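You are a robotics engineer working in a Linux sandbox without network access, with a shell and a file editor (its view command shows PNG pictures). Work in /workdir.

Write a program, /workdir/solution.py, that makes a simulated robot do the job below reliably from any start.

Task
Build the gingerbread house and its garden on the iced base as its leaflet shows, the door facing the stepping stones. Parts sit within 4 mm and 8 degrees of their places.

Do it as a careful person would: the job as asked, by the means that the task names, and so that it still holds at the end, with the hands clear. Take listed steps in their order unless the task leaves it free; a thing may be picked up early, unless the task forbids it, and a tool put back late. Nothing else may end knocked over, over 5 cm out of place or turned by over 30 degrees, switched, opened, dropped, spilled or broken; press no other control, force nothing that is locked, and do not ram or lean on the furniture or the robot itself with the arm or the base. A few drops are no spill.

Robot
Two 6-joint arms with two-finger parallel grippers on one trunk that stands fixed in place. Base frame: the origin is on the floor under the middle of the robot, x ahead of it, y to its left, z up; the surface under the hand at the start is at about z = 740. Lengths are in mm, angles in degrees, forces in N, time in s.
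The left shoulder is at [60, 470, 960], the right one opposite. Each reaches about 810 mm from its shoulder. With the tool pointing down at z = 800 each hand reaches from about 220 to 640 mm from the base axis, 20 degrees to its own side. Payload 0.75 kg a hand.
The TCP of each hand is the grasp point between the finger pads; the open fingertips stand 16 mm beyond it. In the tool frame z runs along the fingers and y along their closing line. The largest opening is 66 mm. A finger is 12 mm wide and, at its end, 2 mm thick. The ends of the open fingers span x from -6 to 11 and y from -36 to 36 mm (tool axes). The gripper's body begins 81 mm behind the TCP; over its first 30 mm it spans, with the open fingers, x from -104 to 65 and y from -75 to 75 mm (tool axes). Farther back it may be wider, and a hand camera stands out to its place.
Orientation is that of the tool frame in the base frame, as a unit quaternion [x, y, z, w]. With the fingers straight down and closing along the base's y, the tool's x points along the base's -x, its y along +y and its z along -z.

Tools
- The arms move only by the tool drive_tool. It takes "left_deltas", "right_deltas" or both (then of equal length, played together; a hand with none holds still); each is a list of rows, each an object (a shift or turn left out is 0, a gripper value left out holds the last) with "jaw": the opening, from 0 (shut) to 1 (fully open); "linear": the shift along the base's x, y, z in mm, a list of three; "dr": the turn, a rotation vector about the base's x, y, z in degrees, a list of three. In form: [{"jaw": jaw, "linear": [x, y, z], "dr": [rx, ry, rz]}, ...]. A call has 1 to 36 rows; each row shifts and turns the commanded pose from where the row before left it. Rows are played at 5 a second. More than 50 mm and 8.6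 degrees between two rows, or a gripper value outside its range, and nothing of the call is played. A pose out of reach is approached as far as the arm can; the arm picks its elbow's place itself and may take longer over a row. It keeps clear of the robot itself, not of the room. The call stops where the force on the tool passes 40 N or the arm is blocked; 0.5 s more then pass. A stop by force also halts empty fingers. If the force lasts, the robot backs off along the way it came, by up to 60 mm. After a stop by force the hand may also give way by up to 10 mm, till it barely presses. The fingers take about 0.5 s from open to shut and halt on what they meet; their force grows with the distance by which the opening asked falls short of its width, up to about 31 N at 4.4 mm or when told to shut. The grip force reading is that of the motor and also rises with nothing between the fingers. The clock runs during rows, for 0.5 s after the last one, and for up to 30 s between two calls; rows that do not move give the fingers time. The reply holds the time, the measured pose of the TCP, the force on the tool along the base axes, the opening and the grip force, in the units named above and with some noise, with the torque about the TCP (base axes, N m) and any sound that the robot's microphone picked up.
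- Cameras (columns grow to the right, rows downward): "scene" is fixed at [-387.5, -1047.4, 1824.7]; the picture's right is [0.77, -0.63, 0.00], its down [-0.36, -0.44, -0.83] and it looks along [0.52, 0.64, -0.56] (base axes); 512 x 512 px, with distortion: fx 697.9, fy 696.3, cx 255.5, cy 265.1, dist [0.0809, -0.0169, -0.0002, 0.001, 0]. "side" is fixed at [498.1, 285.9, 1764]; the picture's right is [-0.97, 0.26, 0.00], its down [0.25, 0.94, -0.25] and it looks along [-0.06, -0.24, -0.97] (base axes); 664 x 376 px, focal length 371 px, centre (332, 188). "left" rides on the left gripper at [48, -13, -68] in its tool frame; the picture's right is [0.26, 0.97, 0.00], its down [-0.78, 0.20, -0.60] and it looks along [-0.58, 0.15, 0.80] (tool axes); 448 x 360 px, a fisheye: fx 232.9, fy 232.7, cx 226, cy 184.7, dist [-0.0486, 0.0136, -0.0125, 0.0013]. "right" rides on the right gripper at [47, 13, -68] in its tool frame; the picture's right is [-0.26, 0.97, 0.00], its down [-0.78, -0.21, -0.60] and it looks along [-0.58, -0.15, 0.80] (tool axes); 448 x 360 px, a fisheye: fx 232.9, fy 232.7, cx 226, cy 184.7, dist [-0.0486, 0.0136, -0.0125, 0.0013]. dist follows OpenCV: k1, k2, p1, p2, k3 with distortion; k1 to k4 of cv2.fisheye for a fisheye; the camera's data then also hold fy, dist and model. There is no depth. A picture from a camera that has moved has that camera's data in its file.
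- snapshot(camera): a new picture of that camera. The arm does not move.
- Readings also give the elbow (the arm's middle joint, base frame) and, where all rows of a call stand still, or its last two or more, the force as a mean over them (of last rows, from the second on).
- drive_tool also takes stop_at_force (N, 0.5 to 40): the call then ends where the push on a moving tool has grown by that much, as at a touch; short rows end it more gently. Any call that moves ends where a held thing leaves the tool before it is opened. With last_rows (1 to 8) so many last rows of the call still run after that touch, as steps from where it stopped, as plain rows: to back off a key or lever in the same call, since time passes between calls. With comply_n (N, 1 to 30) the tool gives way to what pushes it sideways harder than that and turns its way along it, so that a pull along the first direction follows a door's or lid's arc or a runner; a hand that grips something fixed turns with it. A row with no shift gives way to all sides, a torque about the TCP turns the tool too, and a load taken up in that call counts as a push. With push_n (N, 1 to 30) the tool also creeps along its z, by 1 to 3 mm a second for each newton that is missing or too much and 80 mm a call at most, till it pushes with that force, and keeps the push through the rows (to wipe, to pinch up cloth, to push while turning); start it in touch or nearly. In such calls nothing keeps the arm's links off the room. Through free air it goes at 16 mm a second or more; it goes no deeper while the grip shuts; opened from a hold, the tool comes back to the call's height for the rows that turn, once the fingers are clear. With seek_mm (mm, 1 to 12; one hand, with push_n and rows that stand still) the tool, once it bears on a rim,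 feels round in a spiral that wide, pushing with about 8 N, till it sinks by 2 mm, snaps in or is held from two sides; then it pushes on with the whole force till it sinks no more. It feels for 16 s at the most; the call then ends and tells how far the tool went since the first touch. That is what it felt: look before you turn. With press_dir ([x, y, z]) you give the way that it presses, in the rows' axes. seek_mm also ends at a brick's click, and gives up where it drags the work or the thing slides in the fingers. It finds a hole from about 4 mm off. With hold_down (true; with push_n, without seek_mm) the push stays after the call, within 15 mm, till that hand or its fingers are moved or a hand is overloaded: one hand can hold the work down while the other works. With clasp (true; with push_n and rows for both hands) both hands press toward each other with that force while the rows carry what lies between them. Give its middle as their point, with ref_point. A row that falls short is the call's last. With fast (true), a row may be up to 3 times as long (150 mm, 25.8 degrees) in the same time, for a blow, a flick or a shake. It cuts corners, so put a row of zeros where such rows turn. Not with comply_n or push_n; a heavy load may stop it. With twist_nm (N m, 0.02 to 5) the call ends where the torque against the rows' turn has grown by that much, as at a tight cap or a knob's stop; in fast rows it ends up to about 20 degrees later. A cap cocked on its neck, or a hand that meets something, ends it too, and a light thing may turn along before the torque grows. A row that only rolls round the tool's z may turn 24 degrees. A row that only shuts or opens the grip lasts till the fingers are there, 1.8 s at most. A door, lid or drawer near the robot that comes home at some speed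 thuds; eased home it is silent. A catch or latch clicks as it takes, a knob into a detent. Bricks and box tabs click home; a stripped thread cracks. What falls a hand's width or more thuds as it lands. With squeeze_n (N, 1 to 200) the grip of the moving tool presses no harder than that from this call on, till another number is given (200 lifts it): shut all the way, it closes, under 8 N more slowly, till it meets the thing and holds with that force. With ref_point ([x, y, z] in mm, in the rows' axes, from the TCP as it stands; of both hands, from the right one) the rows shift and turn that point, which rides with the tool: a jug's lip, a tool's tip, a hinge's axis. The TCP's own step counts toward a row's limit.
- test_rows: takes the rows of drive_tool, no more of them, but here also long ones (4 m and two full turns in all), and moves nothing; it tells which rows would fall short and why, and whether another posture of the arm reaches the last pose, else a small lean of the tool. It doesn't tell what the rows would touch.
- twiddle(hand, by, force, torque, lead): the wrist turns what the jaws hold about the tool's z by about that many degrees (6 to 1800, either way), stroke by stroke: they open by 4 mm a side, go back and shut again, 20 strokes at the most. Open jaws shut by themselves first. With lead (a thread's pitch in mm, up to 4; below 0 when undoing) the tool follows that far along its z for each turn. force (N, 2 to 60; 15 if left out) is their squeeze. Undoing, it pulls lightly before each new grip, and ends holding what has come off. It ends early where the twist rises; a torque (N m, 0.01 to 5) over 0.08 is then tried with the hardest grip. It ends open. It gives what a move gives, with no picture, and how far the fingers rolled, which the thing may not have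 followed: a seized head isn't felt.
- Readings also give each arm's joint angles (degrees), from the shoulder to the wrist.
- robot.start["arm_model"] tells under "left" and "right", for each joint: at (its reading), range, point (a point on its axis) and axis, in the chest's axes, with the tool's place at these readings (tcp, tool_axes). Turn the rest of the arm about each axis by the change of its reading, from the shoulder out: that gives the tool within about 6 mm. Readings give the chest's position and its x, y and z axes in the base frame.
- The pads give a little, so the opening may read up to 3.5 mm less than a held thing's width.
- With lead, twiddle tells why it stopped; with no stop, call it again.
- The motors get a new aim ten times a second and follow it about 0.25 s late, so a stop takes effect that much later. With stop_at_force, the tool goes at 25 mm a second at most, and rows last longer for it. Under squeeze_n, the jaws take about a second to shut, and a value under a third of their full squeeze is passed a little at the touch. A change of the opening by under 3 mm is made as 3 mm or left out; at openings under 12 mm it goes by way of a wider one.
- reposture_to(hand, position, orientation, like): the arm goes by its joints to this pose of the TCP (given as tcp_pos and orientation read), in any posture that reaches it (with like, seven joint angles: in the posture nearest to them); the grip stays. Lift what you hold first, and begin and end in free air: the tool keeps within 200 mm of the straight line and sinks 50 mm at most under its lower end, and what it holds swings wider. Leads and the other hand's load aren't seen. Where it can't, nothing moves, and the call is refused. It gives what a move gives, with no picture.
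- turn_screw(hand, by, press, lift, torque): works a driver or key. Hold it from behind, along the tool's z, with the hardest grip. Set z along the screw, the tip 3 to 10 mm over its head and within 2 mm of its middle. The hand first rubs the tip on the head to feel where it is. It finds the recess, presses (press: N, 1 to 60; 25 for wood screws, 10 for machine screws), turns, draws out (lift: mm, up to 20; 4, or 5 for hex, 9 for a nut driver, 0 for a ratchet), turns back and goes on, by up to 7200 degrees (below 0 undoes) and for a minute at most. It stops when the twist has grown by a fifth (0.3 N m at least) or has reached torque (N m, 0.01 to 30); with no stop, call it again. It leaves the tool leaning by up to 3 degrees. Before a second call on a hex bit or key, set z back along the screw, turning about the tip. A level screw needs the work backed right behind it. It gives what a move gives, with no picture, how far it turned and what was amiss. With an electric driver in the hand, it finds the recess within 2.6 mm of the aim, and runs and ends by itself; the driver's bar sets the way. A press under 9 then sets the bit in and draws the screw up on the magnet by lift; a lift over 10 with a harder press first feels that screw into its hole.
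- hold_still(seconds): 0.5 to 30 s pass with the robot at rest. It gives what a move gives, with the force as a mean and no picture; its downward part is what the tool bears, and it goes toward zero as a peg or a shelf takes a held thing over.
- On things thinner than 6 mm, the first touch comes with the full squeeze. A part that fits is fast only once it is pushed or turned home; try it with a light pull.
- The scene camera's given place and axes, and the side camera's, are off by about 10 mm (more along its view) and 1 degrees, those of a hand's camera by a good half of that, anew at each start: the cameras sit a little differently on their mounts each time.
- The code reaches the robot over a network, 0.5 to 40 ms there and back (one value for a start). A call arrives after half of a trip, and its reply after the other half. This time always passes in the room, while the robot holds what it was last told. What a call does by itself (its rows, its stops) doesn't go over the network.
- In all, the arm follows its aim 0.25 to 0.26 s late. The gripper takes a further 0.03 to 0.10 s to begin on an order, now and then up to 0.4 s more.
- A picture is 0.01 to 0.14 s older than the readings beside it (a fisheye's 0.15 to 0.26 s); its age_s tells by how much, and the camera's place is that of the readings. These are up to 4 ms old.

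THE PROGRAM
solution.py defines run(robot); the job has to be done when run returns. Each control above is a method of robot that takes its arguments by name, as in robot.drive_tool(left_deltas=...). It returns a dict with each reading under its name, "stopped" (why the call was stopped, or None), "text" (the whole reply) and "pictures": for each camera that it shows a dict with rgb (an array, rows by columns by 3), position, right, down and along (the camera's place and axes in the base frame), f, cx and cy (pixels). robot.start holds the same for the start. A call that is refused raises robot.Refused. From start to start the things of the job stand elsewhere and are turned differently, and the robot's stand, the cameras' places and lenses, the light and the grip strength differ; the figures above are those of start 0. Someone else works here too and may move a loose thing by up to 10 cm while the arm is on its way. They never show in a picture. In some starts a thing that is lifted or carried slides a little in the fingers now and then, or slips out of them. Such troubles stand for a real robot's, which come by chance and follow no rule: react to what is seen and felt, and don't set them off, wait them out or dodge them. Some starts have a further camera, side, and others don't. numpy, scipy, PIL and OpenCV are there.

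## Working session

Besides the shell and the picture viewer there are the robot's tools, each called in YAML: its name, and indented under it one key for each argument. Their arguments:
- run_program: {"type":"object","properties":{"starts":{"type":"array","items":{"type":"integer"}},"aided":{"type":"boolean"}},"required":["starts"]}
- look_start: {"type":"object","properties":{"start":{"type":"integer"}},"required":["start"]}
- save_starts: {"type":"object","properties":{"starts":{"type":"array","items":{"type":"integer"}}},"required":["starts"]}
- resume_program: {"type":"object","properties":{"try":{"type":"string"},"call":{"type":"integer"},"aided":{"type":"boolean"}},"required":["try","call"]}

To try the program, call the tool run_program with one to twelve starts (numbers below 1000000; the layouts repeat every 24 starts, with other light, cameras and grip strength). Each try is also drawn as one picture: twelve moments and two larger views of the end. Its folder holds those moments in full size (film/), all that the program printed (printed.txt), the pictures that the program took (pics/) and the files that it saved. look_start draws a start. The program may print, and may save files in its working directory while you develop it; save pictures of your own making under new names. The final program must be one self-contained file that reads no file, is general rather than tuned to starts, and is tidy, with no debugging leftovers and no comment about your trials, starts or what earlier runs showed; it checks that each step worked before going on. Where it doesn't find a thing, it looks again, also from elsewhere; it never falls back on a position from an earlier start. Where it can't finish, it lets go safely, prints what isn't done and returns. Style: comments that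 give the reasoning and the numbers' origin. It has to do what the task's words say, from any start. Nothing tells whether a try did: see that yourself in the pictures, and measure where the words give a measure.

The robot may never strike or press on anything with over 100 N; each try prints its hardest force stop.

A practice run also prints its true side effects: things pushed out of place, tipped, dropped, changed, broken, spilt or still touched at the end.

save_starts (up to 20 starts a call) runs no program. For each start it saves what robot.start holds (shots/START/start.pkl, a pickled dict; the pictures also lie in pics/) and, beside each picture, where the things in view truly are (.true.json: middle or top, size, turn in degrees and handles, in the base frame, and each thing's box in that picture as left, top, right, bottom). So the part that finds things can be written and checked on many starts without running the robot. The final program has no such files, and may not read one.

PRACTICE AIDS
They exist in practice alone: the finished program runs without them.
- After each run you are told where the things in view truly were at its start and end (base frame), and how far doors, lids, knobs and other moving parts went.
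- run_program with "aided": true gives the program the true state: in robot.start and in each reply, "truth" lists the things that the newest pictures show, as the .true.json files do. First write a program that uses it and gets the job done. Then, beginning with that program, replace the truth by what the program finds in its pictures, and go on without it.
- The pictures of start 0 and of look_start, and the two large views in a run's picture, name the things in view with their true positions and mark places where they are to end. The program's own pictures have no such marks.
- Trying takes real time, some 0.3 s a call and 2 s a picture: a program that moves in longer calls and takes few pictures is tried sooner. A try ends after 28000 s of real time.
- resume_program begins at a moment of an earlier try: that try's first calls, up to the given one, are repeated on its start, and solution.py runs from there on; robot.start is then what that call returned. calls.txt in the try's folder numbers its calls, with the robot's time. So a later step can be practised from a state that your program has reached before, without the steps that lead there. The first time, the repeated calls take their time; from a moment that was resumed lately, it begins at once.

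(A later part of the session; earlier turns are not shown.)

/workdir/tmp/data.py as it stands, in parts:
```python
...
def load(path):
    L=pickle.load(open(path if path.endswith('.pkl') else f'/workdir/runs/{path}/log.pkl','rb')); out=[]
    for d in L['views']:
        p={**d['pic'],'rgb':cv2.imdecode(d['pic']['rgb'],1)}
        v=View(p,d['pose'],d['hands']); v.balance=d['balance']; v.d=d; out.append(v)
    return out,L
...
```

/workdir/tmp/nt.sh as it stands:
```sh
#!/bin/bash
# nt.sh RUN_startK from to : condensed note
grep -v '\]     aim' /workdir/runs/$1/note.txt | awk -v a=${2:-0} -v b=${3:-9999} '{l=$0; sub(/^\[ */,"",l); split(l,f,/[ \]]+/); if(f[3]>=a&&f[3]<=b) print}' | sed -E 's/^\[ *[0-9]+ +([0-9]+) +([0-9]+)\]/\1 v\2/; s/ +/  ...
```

View /workdir/tmp/a.png

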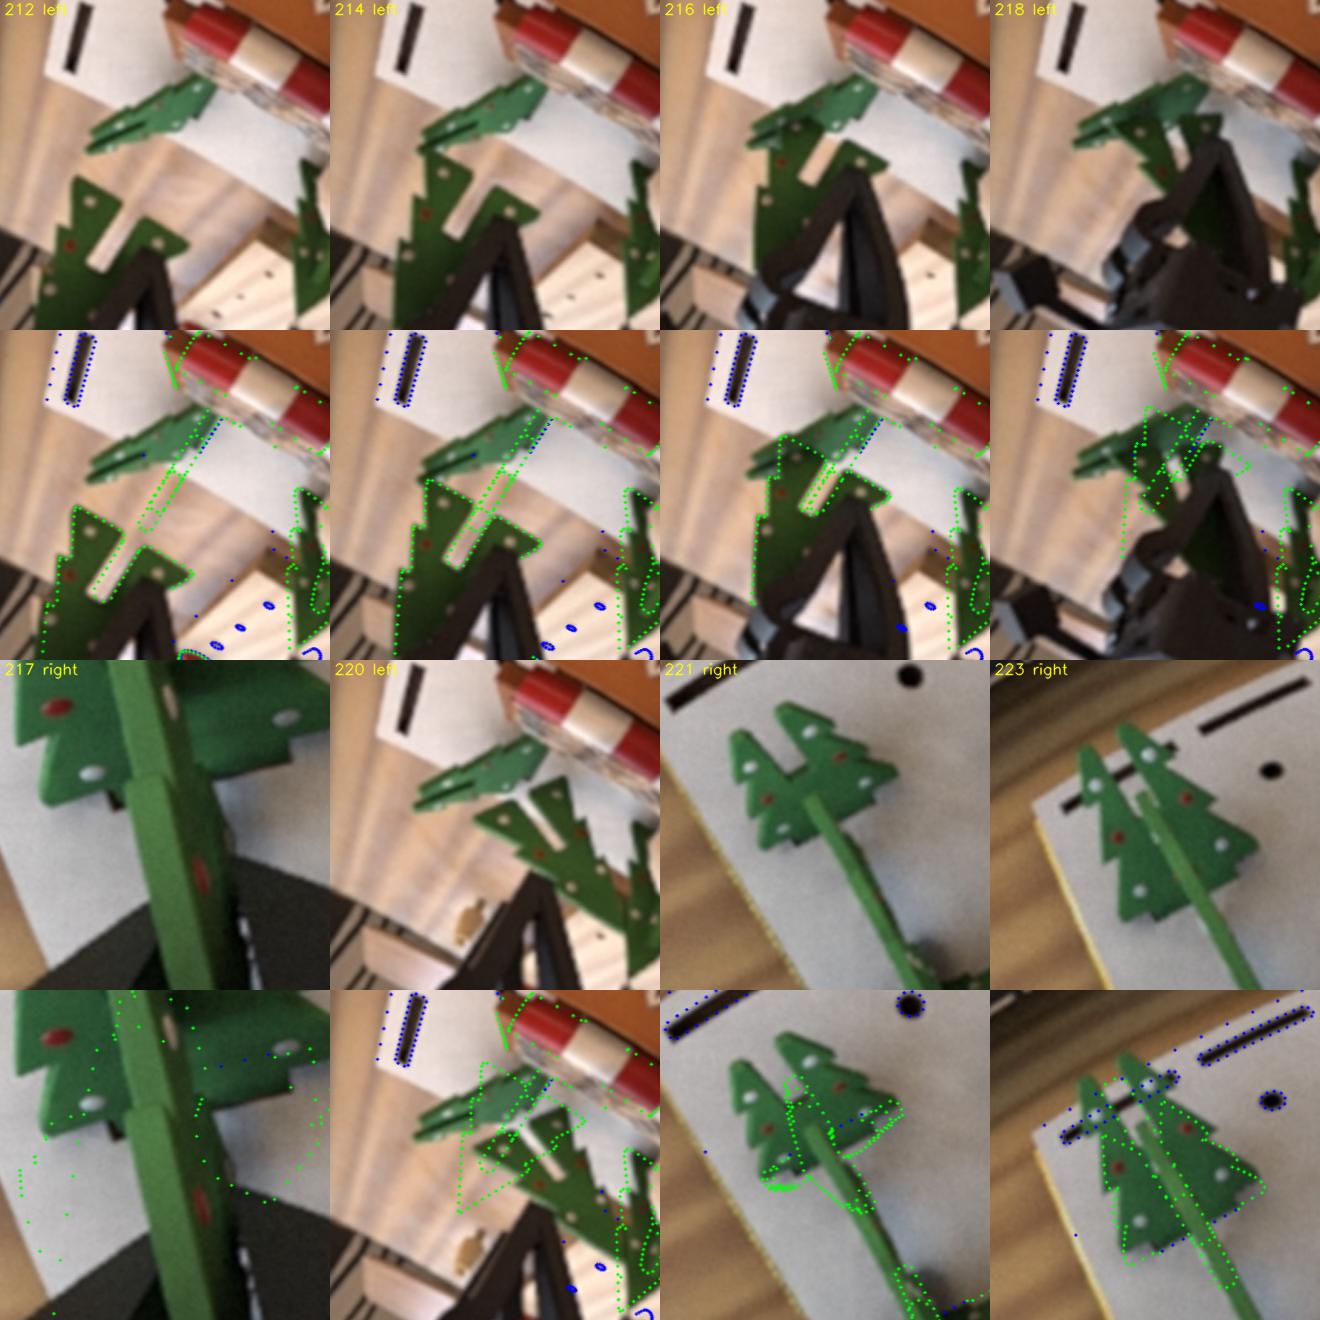

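```bash
cd /workdir/tmp; cat > tt.py <<'E'
"tt.py RUN word [from to]: changes in the truth"
from data import *
import sys
L=pickle.load(open(f'/workdir/runs/{sys.argv[1]}/log.pkl','rb')); last={}
a,b=(map(int,sys.argv[3:5]) if len(sys.argv)>3 else (0,9999))
for i,v in enumerate(L['views']):
    if not a<=i<=b: continue
    now=[(tuple(int(c) for c in t['centre']),int(t['yaw']),t['name'][:7]) for t in v['truth'] or [] if sys.argv[2] in t['name']]
    new=[n for n in now if n not in last]
    for n in now: last[n]=1
    if new: print(i,'t%.0f'%v['t'],v['arm'][0],new)
E
python3 tt.py 025_start8 footed 186 212; tmp=1; cd ..; tmp/nt.sh 025_start9 120 260 | grep -vE 'follow|sight_base|confirm|gauge v1' | grep -A200 'inspect footed' | cut -c1-130 | head -60; cd tmp;  python3 tt.py 025_start9 footed 150 260
```

```text
186 t1030 l [((337, -157, 786), 89, 'footed '), ((415, -157, 782), -89, 'footed ')]
187 t1033 r [((338, -157, 782), 88, 'footed ')]
188 t1034 l [((338, -157, 782), 89, 'footed ')]
189 t1040 r [((339, -157, 783), 88, 'footed ')]
200 t1118 l [((339, -157, 782), 88, 'footed ')]
201 t1122 r [((415, -158, 782), -90, 'footed ')]
203 t1126 r [((326, -157, 780), 91, 'footed ')]
205 t1133 r [((326, -157, 781), 91, 'footed ')]
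1150 v209 inspect footed tree [371 171 778]m0.53 n76 [0.2 0.5 0.1 0.5 -0.5 -0.6]
1158 v210 pregrasp m0.63 n62 [1.4 1 0 3.1 0.2 -0.8]
1166 v210 closed 4.2/6 force 24.8 [-0.4 0.6 -0.2 0.2 0.1 0]
1169 v211 pick True footed tree [370 169 801] left tilt 14 gap 4.2 slack 38
1183 v214 gauge v2 try0 m0.64 n116 [-0.5 -0 2.6 0.4 0.5 -0.5] 
1183 v214 lower footed tree left tilt 11 slack 22
1192 v216 gauge v2 try0 m0.65 n113 [0.6 0.2 -0.3 -0.1 0 -1.6] AT [0.6 1.5 12.2 0.8 -15.3 0.8]
1194 v216 lower footed tree left tilt 5 slack 17
1202 v218 gauge v2 try0 m0.63 n105 [-0.1 -0.3 0.2 0.1 0 -0.2] AT [2.4 -0.6 8.5 -0.5 -15.4 -1.4]
1208 v220 gauge v2 try0 m0.60 n92 [-0.6 0 -0.1 0.4 0.1 -0.5] AT [-0.8 -1 2.1 -0.2 0.1 0.3]
1211 v222 gauge v2 try0 m0.61 n92 [0.1 0 -0.3 0.4 -0.2 -0.4] AT [0.5 0.9 0.3 0.1 -0.1 -0]
1218 v224 verify SEATED footed tree [254 -53 781]m0.65 n143 [0.7 0.9 0.4 0.5 -0.1 0.5]
1223 v225 inspect footed tree [325 260 777]m0.55 n74 [-0 0.1 0.1 0.1 0 0]
1227 v226 pregrasp m0.44 n62 [1.3 -0.5 0.1 -2.7 0.1 0.2]
1234 v226 closed 4.5/6 force 25.1 [0.1 0.5 0.6 0.1 0.2 -0.2]
1237 v227 pick True footed tree [326 259 801] left tilt 14 gap 4.2 slack 39
1248 v230 gauge v2 try0 m0.66 n116 [-0.2 0 1.5 0.2 0.7 -0.4] 
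1248 v230 lower footed tree left tilt 12 slack 35
1256 v232 gauge v2 try0 m0.66 n106 [0.4 0.2 -0.7 -0.2 0 -1] AT [0.9 2.3 13.4 0.8 -15.2 0.4]
1258 v232 lower footed tree left tilt 4 slack 30
1265 v234 gauge v2 try0 m0.69 n97 [-0 0.1 0.1 -0.1 0.1 -0.8] AT [1 -1.1 8.5 -0.3 -15.2 -0.2]
1271 v236 gauge v2 try0 m0.60 n93 [-0.4 -0.1 0.6 -0 -0.2 -0.3] AT [-0.8 0.9 3.9 -0.2 0 -0.2]
1274 v238 gauge v2 try0 m0.59 n91 [0.1 0.1 -0.6 0.3 -0.2 -0.1] AT [-0.8 0.8 0.7 -0.3 0.2 -0.1]
1281 v240 verify SEATED footed tree [261 21 781]m0.66 n142 [-0.6 1.1 0.7 0.4 0.1 0.4]
1286 v241 inspect pointed tree [367 261 782]m0.84 n61 [0.9 -0.6 0.5 8.7 0.2 -0.2]
1291 v242 pregrasp m0.59 n50 [1.5 0.2 0.1 1.1 -0.4 -0.1]
1298 v242 closed 4.5/6 force 25.3 [0 -0.9 0.8 0.3 0.2 -0.1]
1301 v243 pick True pointed tree [366 260 805] left tilt 13 gap 4.5 slack 39
1316 v246 gauge v2 try0 m0.50 n128 [0.7 0.3 3.2 -1.3 -0.9 -0] 
1316 v246 lower pointed tree left tilt 11 slack 19
1323 v248 gauge v2 try0 m0.52 n130 [-0.8 0.8 0.1 -0.3 0.5 -0.1] AT [0.5 0.3 51.2 -1 0.6 0.2]
1328 v250 gauge v2 try0 m0.57 n111 [-0.2 0.4 -1.6 0.3 0.9 -0.1] AT [0.9 0.1 26.3 -0.6 0.9 0.2]
1332 v252 gauge v2 try1 m0.58 n101 [-0.1 0.6 1.9 -0.2 -0.9 -0] AT [-1.8 -0.4 -1 -0 -0.5 -0.3]
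1339 v254 verify SEATED pointed tree [254 -53 794]m0.67 n134 [-2 -0.7 0.1 -0.6 0.2 1.1]
1343 v255 inspect pointed tree [332 170 782]m0.72 n64 [0.7 -0.6 0.7 3.2 0.5 0.8]
1351 v256 pregrasp m0.56 n49 [0.7 0.5 0.1 -0.7 0 0]
1358 v256 closed 4.8/6 force 24.1 [0.3 -0.8 0.1 -0 0.2 0.2]
1361 v257 pick True pointed tree [333 170 804] left tilt 11 gap 4.8 slack 37
1376 v260 gauge v2 try0 m0.50 n131 [0.3 1 3.7 0.6 0.4 -0.3] 
1376 v260 lower pointed tree left tilt 11 slack 26
150 t798 r [((324, 260, 779), -88, 'footed '), ((368, 172, 779), -88, 'footed ')]
210 t1169 l [((370, 171, 801), -88, 'footed ')]
211 t1175 l [((255, -55, 931), 174, 'footed ')]
212 t1182 l [((258, -52, 803), 175, 'footed ')]
214 t1191 l [((264, -54, 793), 175, 'footed ')]
216 t1201 l [((262, -53, 790), 174, 'footed ')]
218 t1207 l [((257, -51, 784), 175, 'footed ')]
220 t1211 l [((255, -53, 782), 175, 'footed ')]
226 t1237 l [((324, 261, 803), -88, 'footed ')]
227 t1242 l [((261, 22, 936), 175, 'footed ')]
228 t1247 l [((264, 23, 805), 174, 'footed ')]
230 t1255 l [((269, 20, 794), 175, 'footed ')]
232 t1264 l [((269, 23, 789), 175, 'footed ')]
234 t1270 l [((263, 21, 786), 175, 'footed '), ((256, -53, 782), 175, 'footed ')]
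236 t1274 l [((263, 21, 782), 175, 'footed ')]
238 t1280 l [((263, 22, 782), 175, 'footed ')]
248 t1327 l [((256, -52, 782), 175, 'footed ')]
```

```bash
cd /workdir; ls; wc -l src/*; cat build.py; cat src/a_maths.py src/b_kin.py
```

```text
build.py
note.txt
pics
runs
shots
solution.py
src
src_v2
start0
tmp
   124 src/a_maths.py
    72 src/b_kin.py
   204 src/c_shapes.py
   146 src/d_edges.py
   313 src/e_vision.py
   157 src/f_arm.py
   190 src/g_bench.py
    58 src/h_calibrate.py
   238 src/i_survey.py
    84 src/j_grasps.py
   341 src/k_plan.py
   228 src/l_handle.py
   212 src/m_build.py
  2367 total
import glob,sys
parts=sorted(glob.glob('/workdir/src/*.py'))
src=''.join(open(p).read() for p in parts)
open('/workdir/tmp/lib.py','w').write(src)
if len(sys.argv)>1:
    extra=''.join(open(f).read() for f in sys.argv[1:] if f!='final')
    open('/workdir/solution.py','w').write(src+extra)
"""Build the gingerbread house and its garden on the iced base, in the leaflet's order.

Units are mm, degrees and N. A pose is a 4x4 matrix; most helpers take whole stacks of them.
"""
import contextlib
import heapq
import itertools

import cv2
import numpy as np
from scipy.optimize import least_squares
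from scipy.spatial.transform import Rotation

TABLE = 740.0   # height of the table top, from the task
X, Y, Z = np.eye(3)


class Trouble(Exception):
    """A step did not work out; the caller looks again and tries anew."""


# ---------------------------------------------------------------------------------------------
# Poses
# ---------------------------------------------------------------------------------------------

def shift(x=0.0, y=0.0, z=0.0):
    x, y, z = np.broadcast_arrays(x, y, z)
    pose = np.tile(np.eye(4), x.shape + (1, 1))
    pose[..., :3, 3] = np.stack([x, y, z], -1)
    return pose


def turn(axis, angle):
    """Rotation about axis 0, 1 or 2 (x, y or z)."""
    angle = np.radians(angle)
    pose = np.tile(np.eye(4), np.shape(angle) + (1, 1))
    i, j = (axis + 1) % 3, (axis + 2) % 3
    pose[..., i, i] = pose[..., j, j] = np.cos(angle)
    pose[..., j, i] = np.sin(angle)
    pose[..., i, j] = -np.sin(angle)
    return pose


def flat(x, y, yaw, z=TABLE):
    return shift(x, y, z) @ turn(2, yaw)


def inverse(pose):
    out = np.array(pose)
    out[..., :3, :3] = np.swapaxes(pose[..., :3, :3], -1, -2)
    out[..., :3, 3] = -np.einsum('...ij,...j->...i', out[..., :3, :3], pose[..., :3, 3])
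    return out


def apply(pose, points):
    """Points (n, 3) carried by one pose or by each pose of a stack; a single point works too."""
    points = np.asarray(points, float)
    if points.ndim == 1:
        return pose[..., :3, :3] @ points + pose[..., :3, 3]
    return points @ np.swapaxes(pose[..., :3, :3], -1, -2) + pose[..., None, :3, 3]


def nudge(step):
    """The pose for a shift step[:3] and a rotation vector step[3:]."""
    pose = shift(*step[:3])
    pose[:3, :3] = cv2.Rodrigues(np.radians(np.array(step[3:], float)))[0]
    return pose


def difference(a, b):
    """Shift and rotation vector, in the outer frame's axes, that lead from pose a to pose b."""
    rotation = Rotation.from_matrix(b[:3, :3] @ a[:3, :3].T).as_rotvec(degrees=True)
    return np.r_[b[:3, 3] - a[:3, 3], rotation]


def moved(pose, step):
    """The pose shifted by step[:3] and turned about its own origin by step[3:] (outer axes)."""
    out = np.array(pose)
    out[..., :3, 3] += step[:3]
    if len(step) > 3:
        out[..., :3, :3] = nudge(step)[:3, :3] @ pose[..., :3, :3]
    return out


def raised(pose, height):
    return moved(pose, height * Z)


def norm(v):
    return np.linalg.norm(v, axis=-1)


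def unit(v):
    return v / np.maximum(norm(v), 1e-9)[..., None]


def angle_between(a, b):
    return np.degrees(np.arccos(np.clip((unit(a) * unit(b)).sum(-1), -1, 1)))


def heading(v):
    return np.degrees(np.arctan2(v[..., 1], v[..., 0]))


def yaw_of(pose):
    return heading(pose[..., :3, 0])


def wrap(angle):
    return (angle + 180.0) % 360.0 - 180.0


def grid(*axes):
    """All combinations of the axes' values, as one flat array per axis."""
    return [a.ravel() for a in np.meshgrid(*axes, indexing='ij')]


def span(low, high, step):
    return np.arange(low, high + step / 2, step)


def aim(bearing, tilt=0.0, roll=0.0):
    """Tool orientation: fingers `tilt` off straight down, pointing out along `bearing`."""
    return turn(2, bearing) @ turn(1, 180.0 - np.asarray(tilt)) @ turn(2, roll)


# ---------------------------------------------------------------------------------------------
# Kinematics (link lengths and joint ranges as robot.start["arm_model"] gives them)
# ---------------------------------------------------------------------------------------------

UPPER_ARM = np.array([59.55, 0.0, 300.0])
FOREARM, HAND = 300.0, 199.74
# The ranges less what a reading can be off the true angle. The wrist stays bent by 7 degrees or
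# more: straight, it is singular and the two rolls would whirl.
JOINT_LOW = np.array([-100.0, -75.0, 14.0, -150.0, 7.0, -168.0])
JOINT_HIGH = np.array([170.0, 69.4, 170.0, 150.0, 120.0, 168.0])


class Chain:
    """One arm's joints: waist, shoulder, elbow, forearm roll, wrist bend, tool roll."""

    def __init__(self, name):
        self.sign = 1.0 if name == 'right' else -1.0
        self.shoulder = np.array([60.0, -470.0 * self.sign, 960.0])

    def links(self, q):
        """The frame after each joint, and last the tool's."""
        q = np.moveaxis(np.asarray(q, float), -1, 0)
        frames = [shift(*self.shoulder) @ turn(2, self.sign * q[0])]
        for step in (turn(1, q[1]), shift(*UPPER_ARM) @ turn(1, q[2]),
                     shift(z=FOREARM) @ turn(2, self.sign * q[3]), turn(1, q[4]),
                     turn(2, self.sign * q[5]), shift(z=HAND)):
            frames.append(frames[-1] @ step)
        return frames

    def forward(self, q):
        return self.links(q)[-1]

    def jacobian(self, q, point=None):
        """Shift (mm) of a point on the tool and turn (degrees), per degree of each joint."""
        frames = self.links(q)
        point = frames[-1][:3, 3] if point is None else point
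        axes = np.array([f[:3, k] * (self.sign if k == 2 else 1.0)
                         for f, k in zip(frames, (2, 1, 1, 2, 1, 2))])
        levers = point - np.array([f[:3, 3] for f in frames[:6]])
        return np.vstack([np.radians(np.cross(axes, levers)).T, axes.T])

    def solve(self, pose):
        """Joint angles (elbow up) for tool poses; beyond reach the elbow comes out straight."""
        wrist = pose[..., :3, 3] - HAND * pose[..., :3, 2] - self.shoulder
        upper, far = norm(UPPER_ARM), norm(wrist)
        crank = np.degrees(np.arctan2(UPPER_ARM[0], UPPER_ARM[2]))

        def corner(a, b, opposite):
            cosine = (a * a + b * b - opposite * opposite) / (2 * a * b)
            return np.degrees(np.arccos(np.clip(cosine, -1, 1)))

        waist = heading(wrist)
        shoulder = angle_between(wrist, Z) - corner(upper, far, FOREARM) - crank
        elbow = 180.0 - corner(upper, FOREARM, far) + crank
        rest = inverse(turn(2, waist) @ turn(1, shoulder + elbow)) @ pose
        return np.stack([self.sign * waist, shoulder, elbow, self.sign * heading(rest[..., :3, 2]),
                         angle_between(rest[..., :3, 2], Z),
                         self.sign * np.degrees(np.arctan2(rest[..., 2, 1], -rest[..., 2, 0]))], -1)

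    def lifted(self, pose, height):
        """A pose that much higher, and drawn in toward the shoulder as far as reach demands."""
        inward = unit((self.shoulder - pose[:3, 3]) * [1, 1, 0])
        tries = np.array([moved(pose, height * Z + d * inward) for d in (0, 15, 30, 60, 100)])
        q = self.solve(tries[np.argmax(self.slack(tries) > 0)])
        return self.forward(np.clip(q, JOINT_LOW, JOINT_HIGH))

    def slack(self, pose):
        """Degrees left to the nearest joint limit; below 0 the pose is out of reach."""
        q = self.solve(pose)
        return np.minimum(q - JOINT_LOW - [0, 0, 6, 0, 0, 0], JOINT_HIGH - q).min(-1)
```

```bash
cd /workdir; cat src/c_shapes.py src/d_edges.py
```

```text
# ---------------------------------------------------------------------------------------------
# The kit's shapes, measured on close-up pictures of its parts
# ---------------------------------------------------------------------------------------------

class Solid:
    """An outline in x and z, either `thick` along y or else spun about z; its origin is `at`."""
    CELL, RIM = 0.5, 60.0   # the distance map's cell size and how far it extends past the outline

    def __init__(self, half, thick=None, at=(0, 0, 0)):
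        half = np.array(half, float)
        self.half, self.thick, self.at = half, thick, np.array(at, float)
        self.outline = np.vstack([half, [p * [-1, 1] for p in half[::-1] if p[0] > 0]])
        self.low, high = self.outline.min(0) - self.RIM, self.outline.max(0) + self.RIM
        inside = np.zeros(np.ceil((high - self.low) / self.CELL).astype(int)[::-1], np.uint8)
        corners = np.round((self.outline - self.low) / self.CELL * 16).astype(np.int32)
        cv2.fillPoly(inside, [corners], 1, shift=4)
        outward, inward = (cv2.distanceTransform(m, cv2.DIST_L2, 5) for m in (1 - inside, inside))
        self.map = (outward - np.maximum(inward - 1, 0)) * self.CELL
        width, bottom, top = half[:, 0].max(), half[:, 1].min(), half[:, 1].max()
        self.centre = self.at + (bottom + top) / 2 * Z
        self.size = np.array([width, thick / 2 if thick else width, (top - bottom) / 2])

    def planar(self, x, z):
        """Distance from the outline, negative inside; never more than about RIM."""
        rows, columns = self.map.shape
        i = np.clip((z - self.low[1]) / self.CELL + 0.5, 0, rows - 1).astype(np.intp)
        j = np.clip((x - self.low[0]) / self.CELL + 0.5, 0, columns - 1).astype(np.intp)
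        return self.map[i, j]

    def distance(self, p):
        p = p - self.at
        if self.thick is None:
            return self.planar(np.hypot(p[..., 0], p[..., 1]), p[..., 2])
        a, b = self.planar(p[..., 0], p[..., 2]), np.abs(p[..., 1]) - self.thick / 2
        return np.hypot(np.maximum(a, 0), np.maximum(b, 0)) + np.minimum(np.maximum(a, b), 0)


def box(x, y, z, at=(0, 0, 0)):
    return Solid([(x / 2, 0), (x / 2, z)], y, at)


# Each kind is a list of solids in one frame: z up, the origin in the middle of its underside
# (a lollipop's in its ball, the candy stick's halfway along).
BALL, BALL_RADIUS = 51.5, 11.5   # a lollipop's ball: height of its middle over the stick's end
KNOB = -6 * X
SOLIDS = {
    'wall': [Solid([(54, 0), (54, 60), (45.6, 60), (44.1, 57), (44.1, 32), (35.9, 32), (35.9, 57),
                    (34.4, 60)], 7)],
    'window gable': [Solid([(36.4, 0), (37.9, 3), (37.9, 23.3), (46.1, 23.3), (46.1, 3), (47.6, 0),
                            (55.5, 0), (55.5, 20), (59.5, 34), (66.7, 42), (62.8, 45.8),
                            (56, 42.6), (0, 90)], 7)],
    'footed tree': [Solid([(15, 0), (15, 9), (26, 9), (15.5, 31), (20.3, 31), (11, 49.5),
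                           (15, 49.5), (8.5, 66), (3.6, 53), (3.6, 38)], 6)],
    'pointed tree': [Solid([(3.6, 29.5), (3.6, 3), (5.1, 0), (26, 0), (15.5, 22), (20.3, 22),
                            (11, 40.5), (15, 40.5), (0, 74)], 6)],
    'fence': [Solid([(25, 0), (25, 32), (19.35, 38), (13.7, 32), (13.7, 21), (5.65, 21),
                     (5.65, 32), (0, 38)], 6)],
    # A roof's plate, the pad under it that fits between the gables, and the meringue on top.
    'roof': [box(73, 120, 6.7, 1.8 * Z), box(50, 69, 1.8),
             Solid([(9.4, 8), (9.6, 20), (6.6, 25.3), (0, 31)], at=KNOB)],
    'candy stick': [Solid([(4.5, -55), (4.5, 55)])],
    'lollipop': [Solid([(1.2, -BALL), (2.3, 1.5 - BALL)] + [
        (BALL_RADIUS * np.sin(a), -BALL_RADIUS * np.cos(a)) for a in np.linspace(0.2, np.pi, 16)])],
    'stem': [Solid([(2.6, 0), (4, 2), (4, 14), (9, 14), (9.3, 19), (6.5, 36), (4, 36), (4, 42),
                    (2.4, 44)])],
    'cap': [Solid([(14.5, 0), (13.6, 5), (9, 13)])],
    'base': [box(268, 200, 2), box(256, 188, 18)],
    'rack': [box(277, 198, 16)],
    'block': [box(80, 190, 20)],
    'leaflet': [Solid([(125, 0), (0, 270)], 420)],   # an A3 card that leans back on its stand
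}
SOLIDS['door gable'] = [Solid([(0, 39), (6.3, 37.3), (10.8, 32.8), (12.5, 26.5), (12.5, 0)]
                              + [tuple(p) for p in SOLIDS['window gable'][0].half], 7)]
PLATES = ('wall', 'window gable', 'door gable', 'footed tree', 'pointed tree', 'fence')
HOLDERS = ('base', 'rack', 'block')

# The base: x toward the trees, -y toward the fences. Its slots (x, y, size in x and y) and holes
# (x, y, radius) leave a part some 0.6 mm of play to each side.
BASE_TOP, SLOT_DEPTH, HOLE_DEPTH = 18.0, 9.0, 14.0
SLOTS = [(-77, 28, 8.2, 109.3), (7, 28, 8.2, 109.3), (90, 57, 31.3, 7.2), (90, -18, 31.3, 7.2),
         (-95, -81, 51.3, 7.2), (30, -81, 51.3, 7.2), (92, -81, 51.3, 7.2)]
HOLES = [(-85, -52, 2.8), (2, -52, 2.8), (43, -47, 4.4)]
STONES = [(-35, -30, 6.1), (-39, -46, 6.1), (-32, -62, 6.1), (-35, -80, 6.1)]
SUNK, PLANTED = BASE_TOP - SLOT_DEPTH, BASE_TOP - HOLE_DEPTH
PITCH = 40.2   # of the gables' slopes
# A roof lies on the slopes with its eave in the gables' hooks, scallops hanging down.
ROOF_SEAT = shift(56, 0, BASE_TOP + 42.6) @ turn(1, PITCH) @ shift(-35.7, 0, -1.8)

# The leaflet, picture by picture: what goes where on the base. The order within a picture is free.
LEAFLET = [
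    [('wall', flat(x, 28, 90, SUNK)) for x in (-77, 7)],
    [('window gable', flat(-35, 68, 0, BASE_TOP)), ('door gable', flat(-35, -12, 0, BASE_TOP))],
    [('roof', flat(-35, 28, yaw, 0) @ ROOF_SEAT) for yaw in (0, 180)],
    [('candy stick', shift(-35, 28, BASE_TOP + 96.5) @ turn(0, 90))],
    [('footed tree', flat(90, y, 0, SUNK)) for y in (57, -18)],
    [('pointed tree', flat(90, y, 90, BASE_TOP)) for y in (57, -18)],
    [('stem', shift(43, -47, PLANTED))]
    + [('lollipop', shift(x, -52, PLANTED + BALL)) for x in (-85, 2)],
    [('cap', shift(43, -47, PLANTED + 36))],
    [('fence', flat(x, -81, 0, SUNK)) for x in (-95, 30, 92)],
]
PARTS = sum(LEAFLET, [])

# The ways in which a loose part lies on a level top, as its pose over that top; steadiest first.
RESTS = {kind: [shift(z=SOLIDS[kind][0].thick / 2) @ turn(0, 90)] for kind in PLATES}
RESTS.update({'roof': [shift()], 'candy stick': [shift(z=4.5) @ turn(0, 90)],
              'lollipop': [shift(z=BALL_RADIUS) @ turn(0, 79.4)],
              'stem': [shift(z=9.2) @ turn(0, 99.4) @ shift(z=-19), shift()],
              'cap': [shift(), shift(z=13) @ turn(0, 180)]})


class Thing:
    """Something on the table or in a hand."""

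    def __init__(self, kind, pose):
        self.kind, self.pose = kind, pose
        self.seat = None   # once built in: its pose on the base
        self.lost = False   # it is not at its pose any more
        solids = SOLIDS[kind]
        low = np.min([solid.centre - solid.size for solid in solids], axis=0)
        high = np.max([solid.centre + solid.size for solid in solids], axis=0)
        self.middle, self.size = (low + high) / 2, (high - low) / 2

    @property
    def centre(self):
        return apply(self.pose, self.middle)

    def distance(self, points, within=55.0):
        """From the surface, negative inside; past `within` the bounding box stands in for it."""
        local = (points - self.pose[:3, 3]) @ self.pose[:3, :3]
        out = norm(np.maximum(np.abs(local - self.middle) - self.size, 0))
        near = out < within
        out[near] = np.min([solid.distance(local[near]) for solid in SOLIDS[self.kind]], axis=0)
        return out


# ---------------------------------------------------------------------------------------------
# The hand as a cloud of balls (x, y, z, radius in the tool frame)
# ---------------------------------------------------------------------------------------------

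TIP_X, TIP_Z, TIP_HALF = 3.3, 15.5, 5.4   # middle and half width of a fingertip's edge


def finger_balls():
    """A finger is a wedge that widens by 0.3 and thickens by 0.36 mm for each mm from its tip."""
    balls = []
    for depth in (1, 3, 6, 10, 14, 19, 25, 32, 40, 50, 60, 72, 85):
        grown = min(depth, 68)
        radius, half = 1 + 0.14 * grown, TIP_HALF + 0.3 * grown
        for x in np.linspace(radius - half, half - radius, 4):
            balls.append((TIP_X - 0.03 * grown + x, 0.08 * grown + radius, TIP_Z - depth, radius))
    return np.array(balls)


FINGER = finger_balls()
BODY = np.array([(0, y, -97, 21) for y in span(-57, 57, 19)]                     # rail
                + [(0, 0, z, 34) for z in (-125, -160, -195)]                    # motor, wrist
                + [(-45, 0, -122, 20), (-80, -6, -116, 26), (-80, 6, -116, 26)]  # housing
                + [(50, y, -73, 14) for y in (-13, 13)] + [(35, 0, -95, 16)])    # camera


HAND_BALLS = np.vstack([FINGER, FINGER * [1, -1, 1, 1], BODY])
OPEN = 66.0   # the largest opening


def hand_balls(gap):
    """The balls at one opening, or at each of many."""
    sides = np.repeat([0.5, -0.5, 0], [len(FINGER), len(FINGER), len(BODY)])
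    return HAND_BALLS + np.multiply.outer(gap, np.outer(sides, [0, 1, 0, 0]))


def carried(pose, balls):
    points = apply(pose, balls[..., :3])
    return np.concatenate([points, np.broadcast_to(balls[..., 3:], points.shape[:-1] + (1,))], -1)


def part_balls(solid):
    """Balls along a solid's rim, or along its axis if it is round."""
    if solid.thick is None:
        heights = np.linspace(solid.half[0, 1], solid.half[-1, 1], 14)[1:-1]
        return np.c_[0 * heights, 0 * heights, heights, np.interp(heights, *solid.half.T[::-1])]
    points, normals = along(np.vstack([solid.outline, solid.outline[:1]]), 14)
    radius = min(solid.size)
    if solid.size[2] == radius:   # a slab that lies flat
        x, y = grid(*(np.linspace(radius - s, s - radius, 6) for s in solid.size[:2]))
        return np.c_[x, y, 0 * x + radius, 0 * x + radius]
    return np.insert(points - radius * normals, [1, 2], [0, radius], axis=1)


def along(corners, step):
    """Points along an open, anticlockwise 2D polyline, each with its outward normal."""
    points, normals = [], []
    for a, b in zip(corners[:-1], corners[1:]):
        count = max(1, round(norm(b - a) / step))
        points += [a + (b - a) * (k + 0.5) / count for k in range(count)]
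        normals += [unit(b - a)[::-1] * [1, -1]] * count
    return np.array(points), np.array(normals)


FOREARM_BALLS = np.array([(0, 0, z, 38.0) for z in span(0, 300, 37.5)])
PART_BALLS = {kind: np.vstack([part_balls(solid) + [*solid.at, 0] for solid in solids])
              for kind, solids in SOLIDS.items()}


# ---------------------------------------------------------------------------------------------
# The edges by which each kind shows in a picture
# ---------------------------------------------------------------------------------------------
# An edge sample is a row of ten numbers: a point, two unit vectors and a bevel. On a solid the
# vectors are the normals of the faces that meet there, and the sample shows where the camera sees
# just one of them. With PAINTED for its bevel it lies on a face: the vectors are that face's
# normal and the way out of the coloured patch.
PAINTED = -1.0


def samples(points, first, second, bevel=0.0):
    points, first, second = (a.reshape(-1, 3) for a in np.broadcast_arrays(points, first, second))
    return np.c_[points, first, second, np.full(len(points), bevel)]


def placed(pose, edges):
    first, second = (edges[:, k:k + 3] @ pose[:3, :3].T for k in (3, 6))
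    return np.c_[apply(pose, edges[:, :3]), first, second, edges[:, 9]]


def solid_edges(solid, step=3.5, bevel=0.0):
    if solid.thick:
        loop = np.vstack([solid.outline, solid.outline[:1]])
        points, normals = (np.insert(a, 1, 0, axis=1) for a in along(loop, step))
        corners, sides = np.insert(solid.outline, 1, 0, axis=1), along(loop, 1e6)[1]
        sides = np.insert(sides, 1, 0, axis=1)
        return np.vstack([row for side in (Y, -Y) for row in (
            samples(points + side * solid.thick / 2, normals, side, bevel),
            samples(corners + side * solid.thick / 5, sides, np.roll(sides, 1, axis=0)))])

    def spun(flat_points, offset=0.0):
        return apply(turn(2, span(0, 345, 15) + offset), np.insert(flat_points, 1, 0, axis=1))

    points, normals = along(solid.half, step)
    sides = np.vstack([[0, -1], along(solid.half, 1e6)[1], [0, 1]])
    rims = solid.half[:, 0] > 2
    return np.vstack([samples(spun(points), spun(normals, -7.5), spun(normals, 7.5)),
                      samples(*(spun(a[rims]) for a in (solid.half, sides[:-1], sides[1:])))])


def opening_edges(corners, height, step):
    """The rim of a slot, hole or stone in a level face whose colour lies outside it."""
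    points, normals = along(np.vstack([corners, corners[:1]]), step)
    return samples(np.insert(points, 2, height, axis=1), Z, -np.insert(normals, 2, 0, axis=1), PAINTED)


def slot_edges(x, y, length, width, height):
    corners = np.array([(1, -1), (1, 1), (-1, 1), (-1, -1)]) * [length / 2, width / 2] + [x, y]
    return opening_edges(corners, height, 4.0 if max(length, width) < 60 else 7.0)


def hole_edges(x, y, radius, height):
    corners = apply(turn(2, span(0, 324, 36)), X * radius / np.cos(np.radians(18)))[:, :2]
    return opening_edges(corners + [x, y], height, 1e6)


def top_edges(solid, step):
    edges = solid_edges(solid, step)
    return edges[edges[:, 2] > solid.half[:, 1].max() - 0.1]


def roof_edges():
    """The plate, the meringue, and four rows of six arcs of icing that bulge toward the eave."""
    plate, _, knob = SOLIDS['roof']
    row, arc, phase = grid(span(-27.8, 20.2, 16), 18.33 * span(-2.5, 2.5, 1),
                           (-0.35, -0.12, 0.12, 0.35))
    points = np.c_[row + 9.6 * np.cos(np.pi * phase), arc + 18.33 * phase, 0 * row + 8.8]
    out = unit(np.c_[0 * row + 18.33, 9.6 * np.pi * np.sin(np.pi * phase), 0 * row])
    icing = np.vstack([samples(points + 1.3 * side * out, Z, side * out, PAINTED)
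                       for side in (1, -1)] + [placed(shift(*KNOB), solid_edges(knob, 4.4))])
    return {'ginger': placed(shift(*plate.at), solid_edges(plate, 7, 0.6)),
            'sugar': icing[knob.distance(icing[:, :3] + 0.5 * icing[:, 3:6]) > -0.2]}


def lollipop_edges():
    edges = solid_edges(SOLIDS['lollipop'][0])
    on_ball = edges[:, 2] > 1 - BALL_RADIUS
    return {'orange': edges[on_ball], 'sugar': edges[~on_ball]}


def on_both_faces(points, out, relief):
    points, out = (np.insert(a, 1, 0, axis=1) for a in (points, out))
    return np.vstack([samples(points + relief * side, side, out, PAINTED) for side in (Y, -Y)])


def dot_edges(height=62.0, radius=5.5, relief=3.7):
    """The round sweet on a gable, whose colour tells the two gables apart."""
    out = apply(turn(2, span(0, 345, 15)), X)[:, :2]
    return on_both_faces(radius * out + [0, height], out, relief)


def icing_edges(lines, half=1.0, relief=3.5, step=7.0):
    """Lines of icing, 2 mm wide, on a plate; each stands for its mirror image too."""
    points, out = map(np.vstack, zip(*(along(np.array(line, float), step) for line in lines)))
    points, out = (np.vstack([a, (a * [-1, 1])[points[:, 0] > 0]]) for a in (points, out))
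    return np.vstack([on_both_faces(points + half * side * out, side * out, relief)
                      for side in (1, -1)])


def window(x, z, half):
    """The bars of a window, each in two halves; those left of the part's middle are left out."""
    rows = [[(x + k * half, z + j * half) for k in (-1, 0, 1) if x + k * half >= 0]
            for j in (-1, 0, 1)]
    return rows + list(zip(*rows))


def leaflet_edges():
    """The card's foot and the lower half of its two sides."""
    face, slant = unit(np.array([-270.0, 0, 125])), unit(np.array([125.0, 0, 270]))
    sides = [samples(span(5, 150, 10)[:, None] * slant - 125 * X + 210 * out, face, out, PAINTED)
             for out in (Y, -Y)]
    return np.vstack([samples(span(-200, 200, 20)[:, None] * Y - 125 * X + Z, face, -slant, PAINTED),
                      *sides])


RACK_TOP, RACK_SLOTS = 16.0, span(-123, 123, 41)
EDGES = {kind: {colour: solid_edges(SOLIDS[kind][0], step, 0.6)} for kind, colour, step in (
    ('wall', 'ginger', 5), ('window gable', 'ginger', 5),
    ('footed tree', 'green', 3.5), ('pointed tree', 'green', 3.5), ('fence', 'cocoa', 3.5),
    ('stem', 'cream', 2.5), ('cap', 'red', 2.5))}
EAVES = [(35, 53.9), (0, 82.9)]
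EDGES['door gable'] = {
    'ginger': np.array([edge for edge in EDGES['window gable']['ginger'] if norm(edge[:3]) > 14]),
    'red': dot_edges(),
    'sugar': icing_edges([EAVES, [(16, 3), (16, 28), (13.6, 37.4), (7.8, 43.5), (0, 46)]])}
EDGES['window gable'].update(green=dot_edges(), sugar=icing_edges([EAVES] + window(0, 28, 12)))
EDGES['wall']['sugar'] = icing_edges(window(16, 35, 9))
EDGES['fence']['sugar'] = icing_edges([[(0, 15.8), (22, 15.8)]], 1.1, 3.1, 4.0)
EDGES['leaflet'] = {'sugar': leaflet_edges()}
EDGES['lollipop'] = lollipop_edges()
EDGES['roof'] = roof_edges()
EDGES['candy stick'] = {'red': np.vstack([   # bands of 10 mm, red and white by turns
    solid_edges(Solid([(4.5, z - 5), (4.5, z + 5)])) for z in span(-50, 50, 20)])}
EDGES['base'] = {'white': np.vstack([top_edges(SOLIDS['base'][1], 12)]
                                    + [slot_edges(*slot, BASE_TOP) for slot in SLOTS]
                                    + [hole_edges(*hole, BASE_TOP) for hole in HOLES + STONES])}
EDGES['rack'] = {'wood': np.vstack([top_edges(SOLIDS['rack'][0], 14)] + [
    slot_edges(x, 0, 8.2, 186, RACK_TOP) for x in RACK_SLOTS])}
# The block is nearly of the table's colour; its holes and the sweets on it make it stand out.
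EDGES['block'] = {
    'wood': np.vstack([solid_edges(SOLIDS['block'][0], 9)] + [
        hole_edges(-18, y, radius, 20) for y, radius in ((69, 2.8), (23, 2.8), (-23, 4.4))]),
    'red': np.vstack([placed(shift(27.5, 0, 24.5) @ turn(0, 90), EDGES['candy stick']['red']),
                      placed(shift(-18, -68, 20), EDGES['cap']['red'])])}
```

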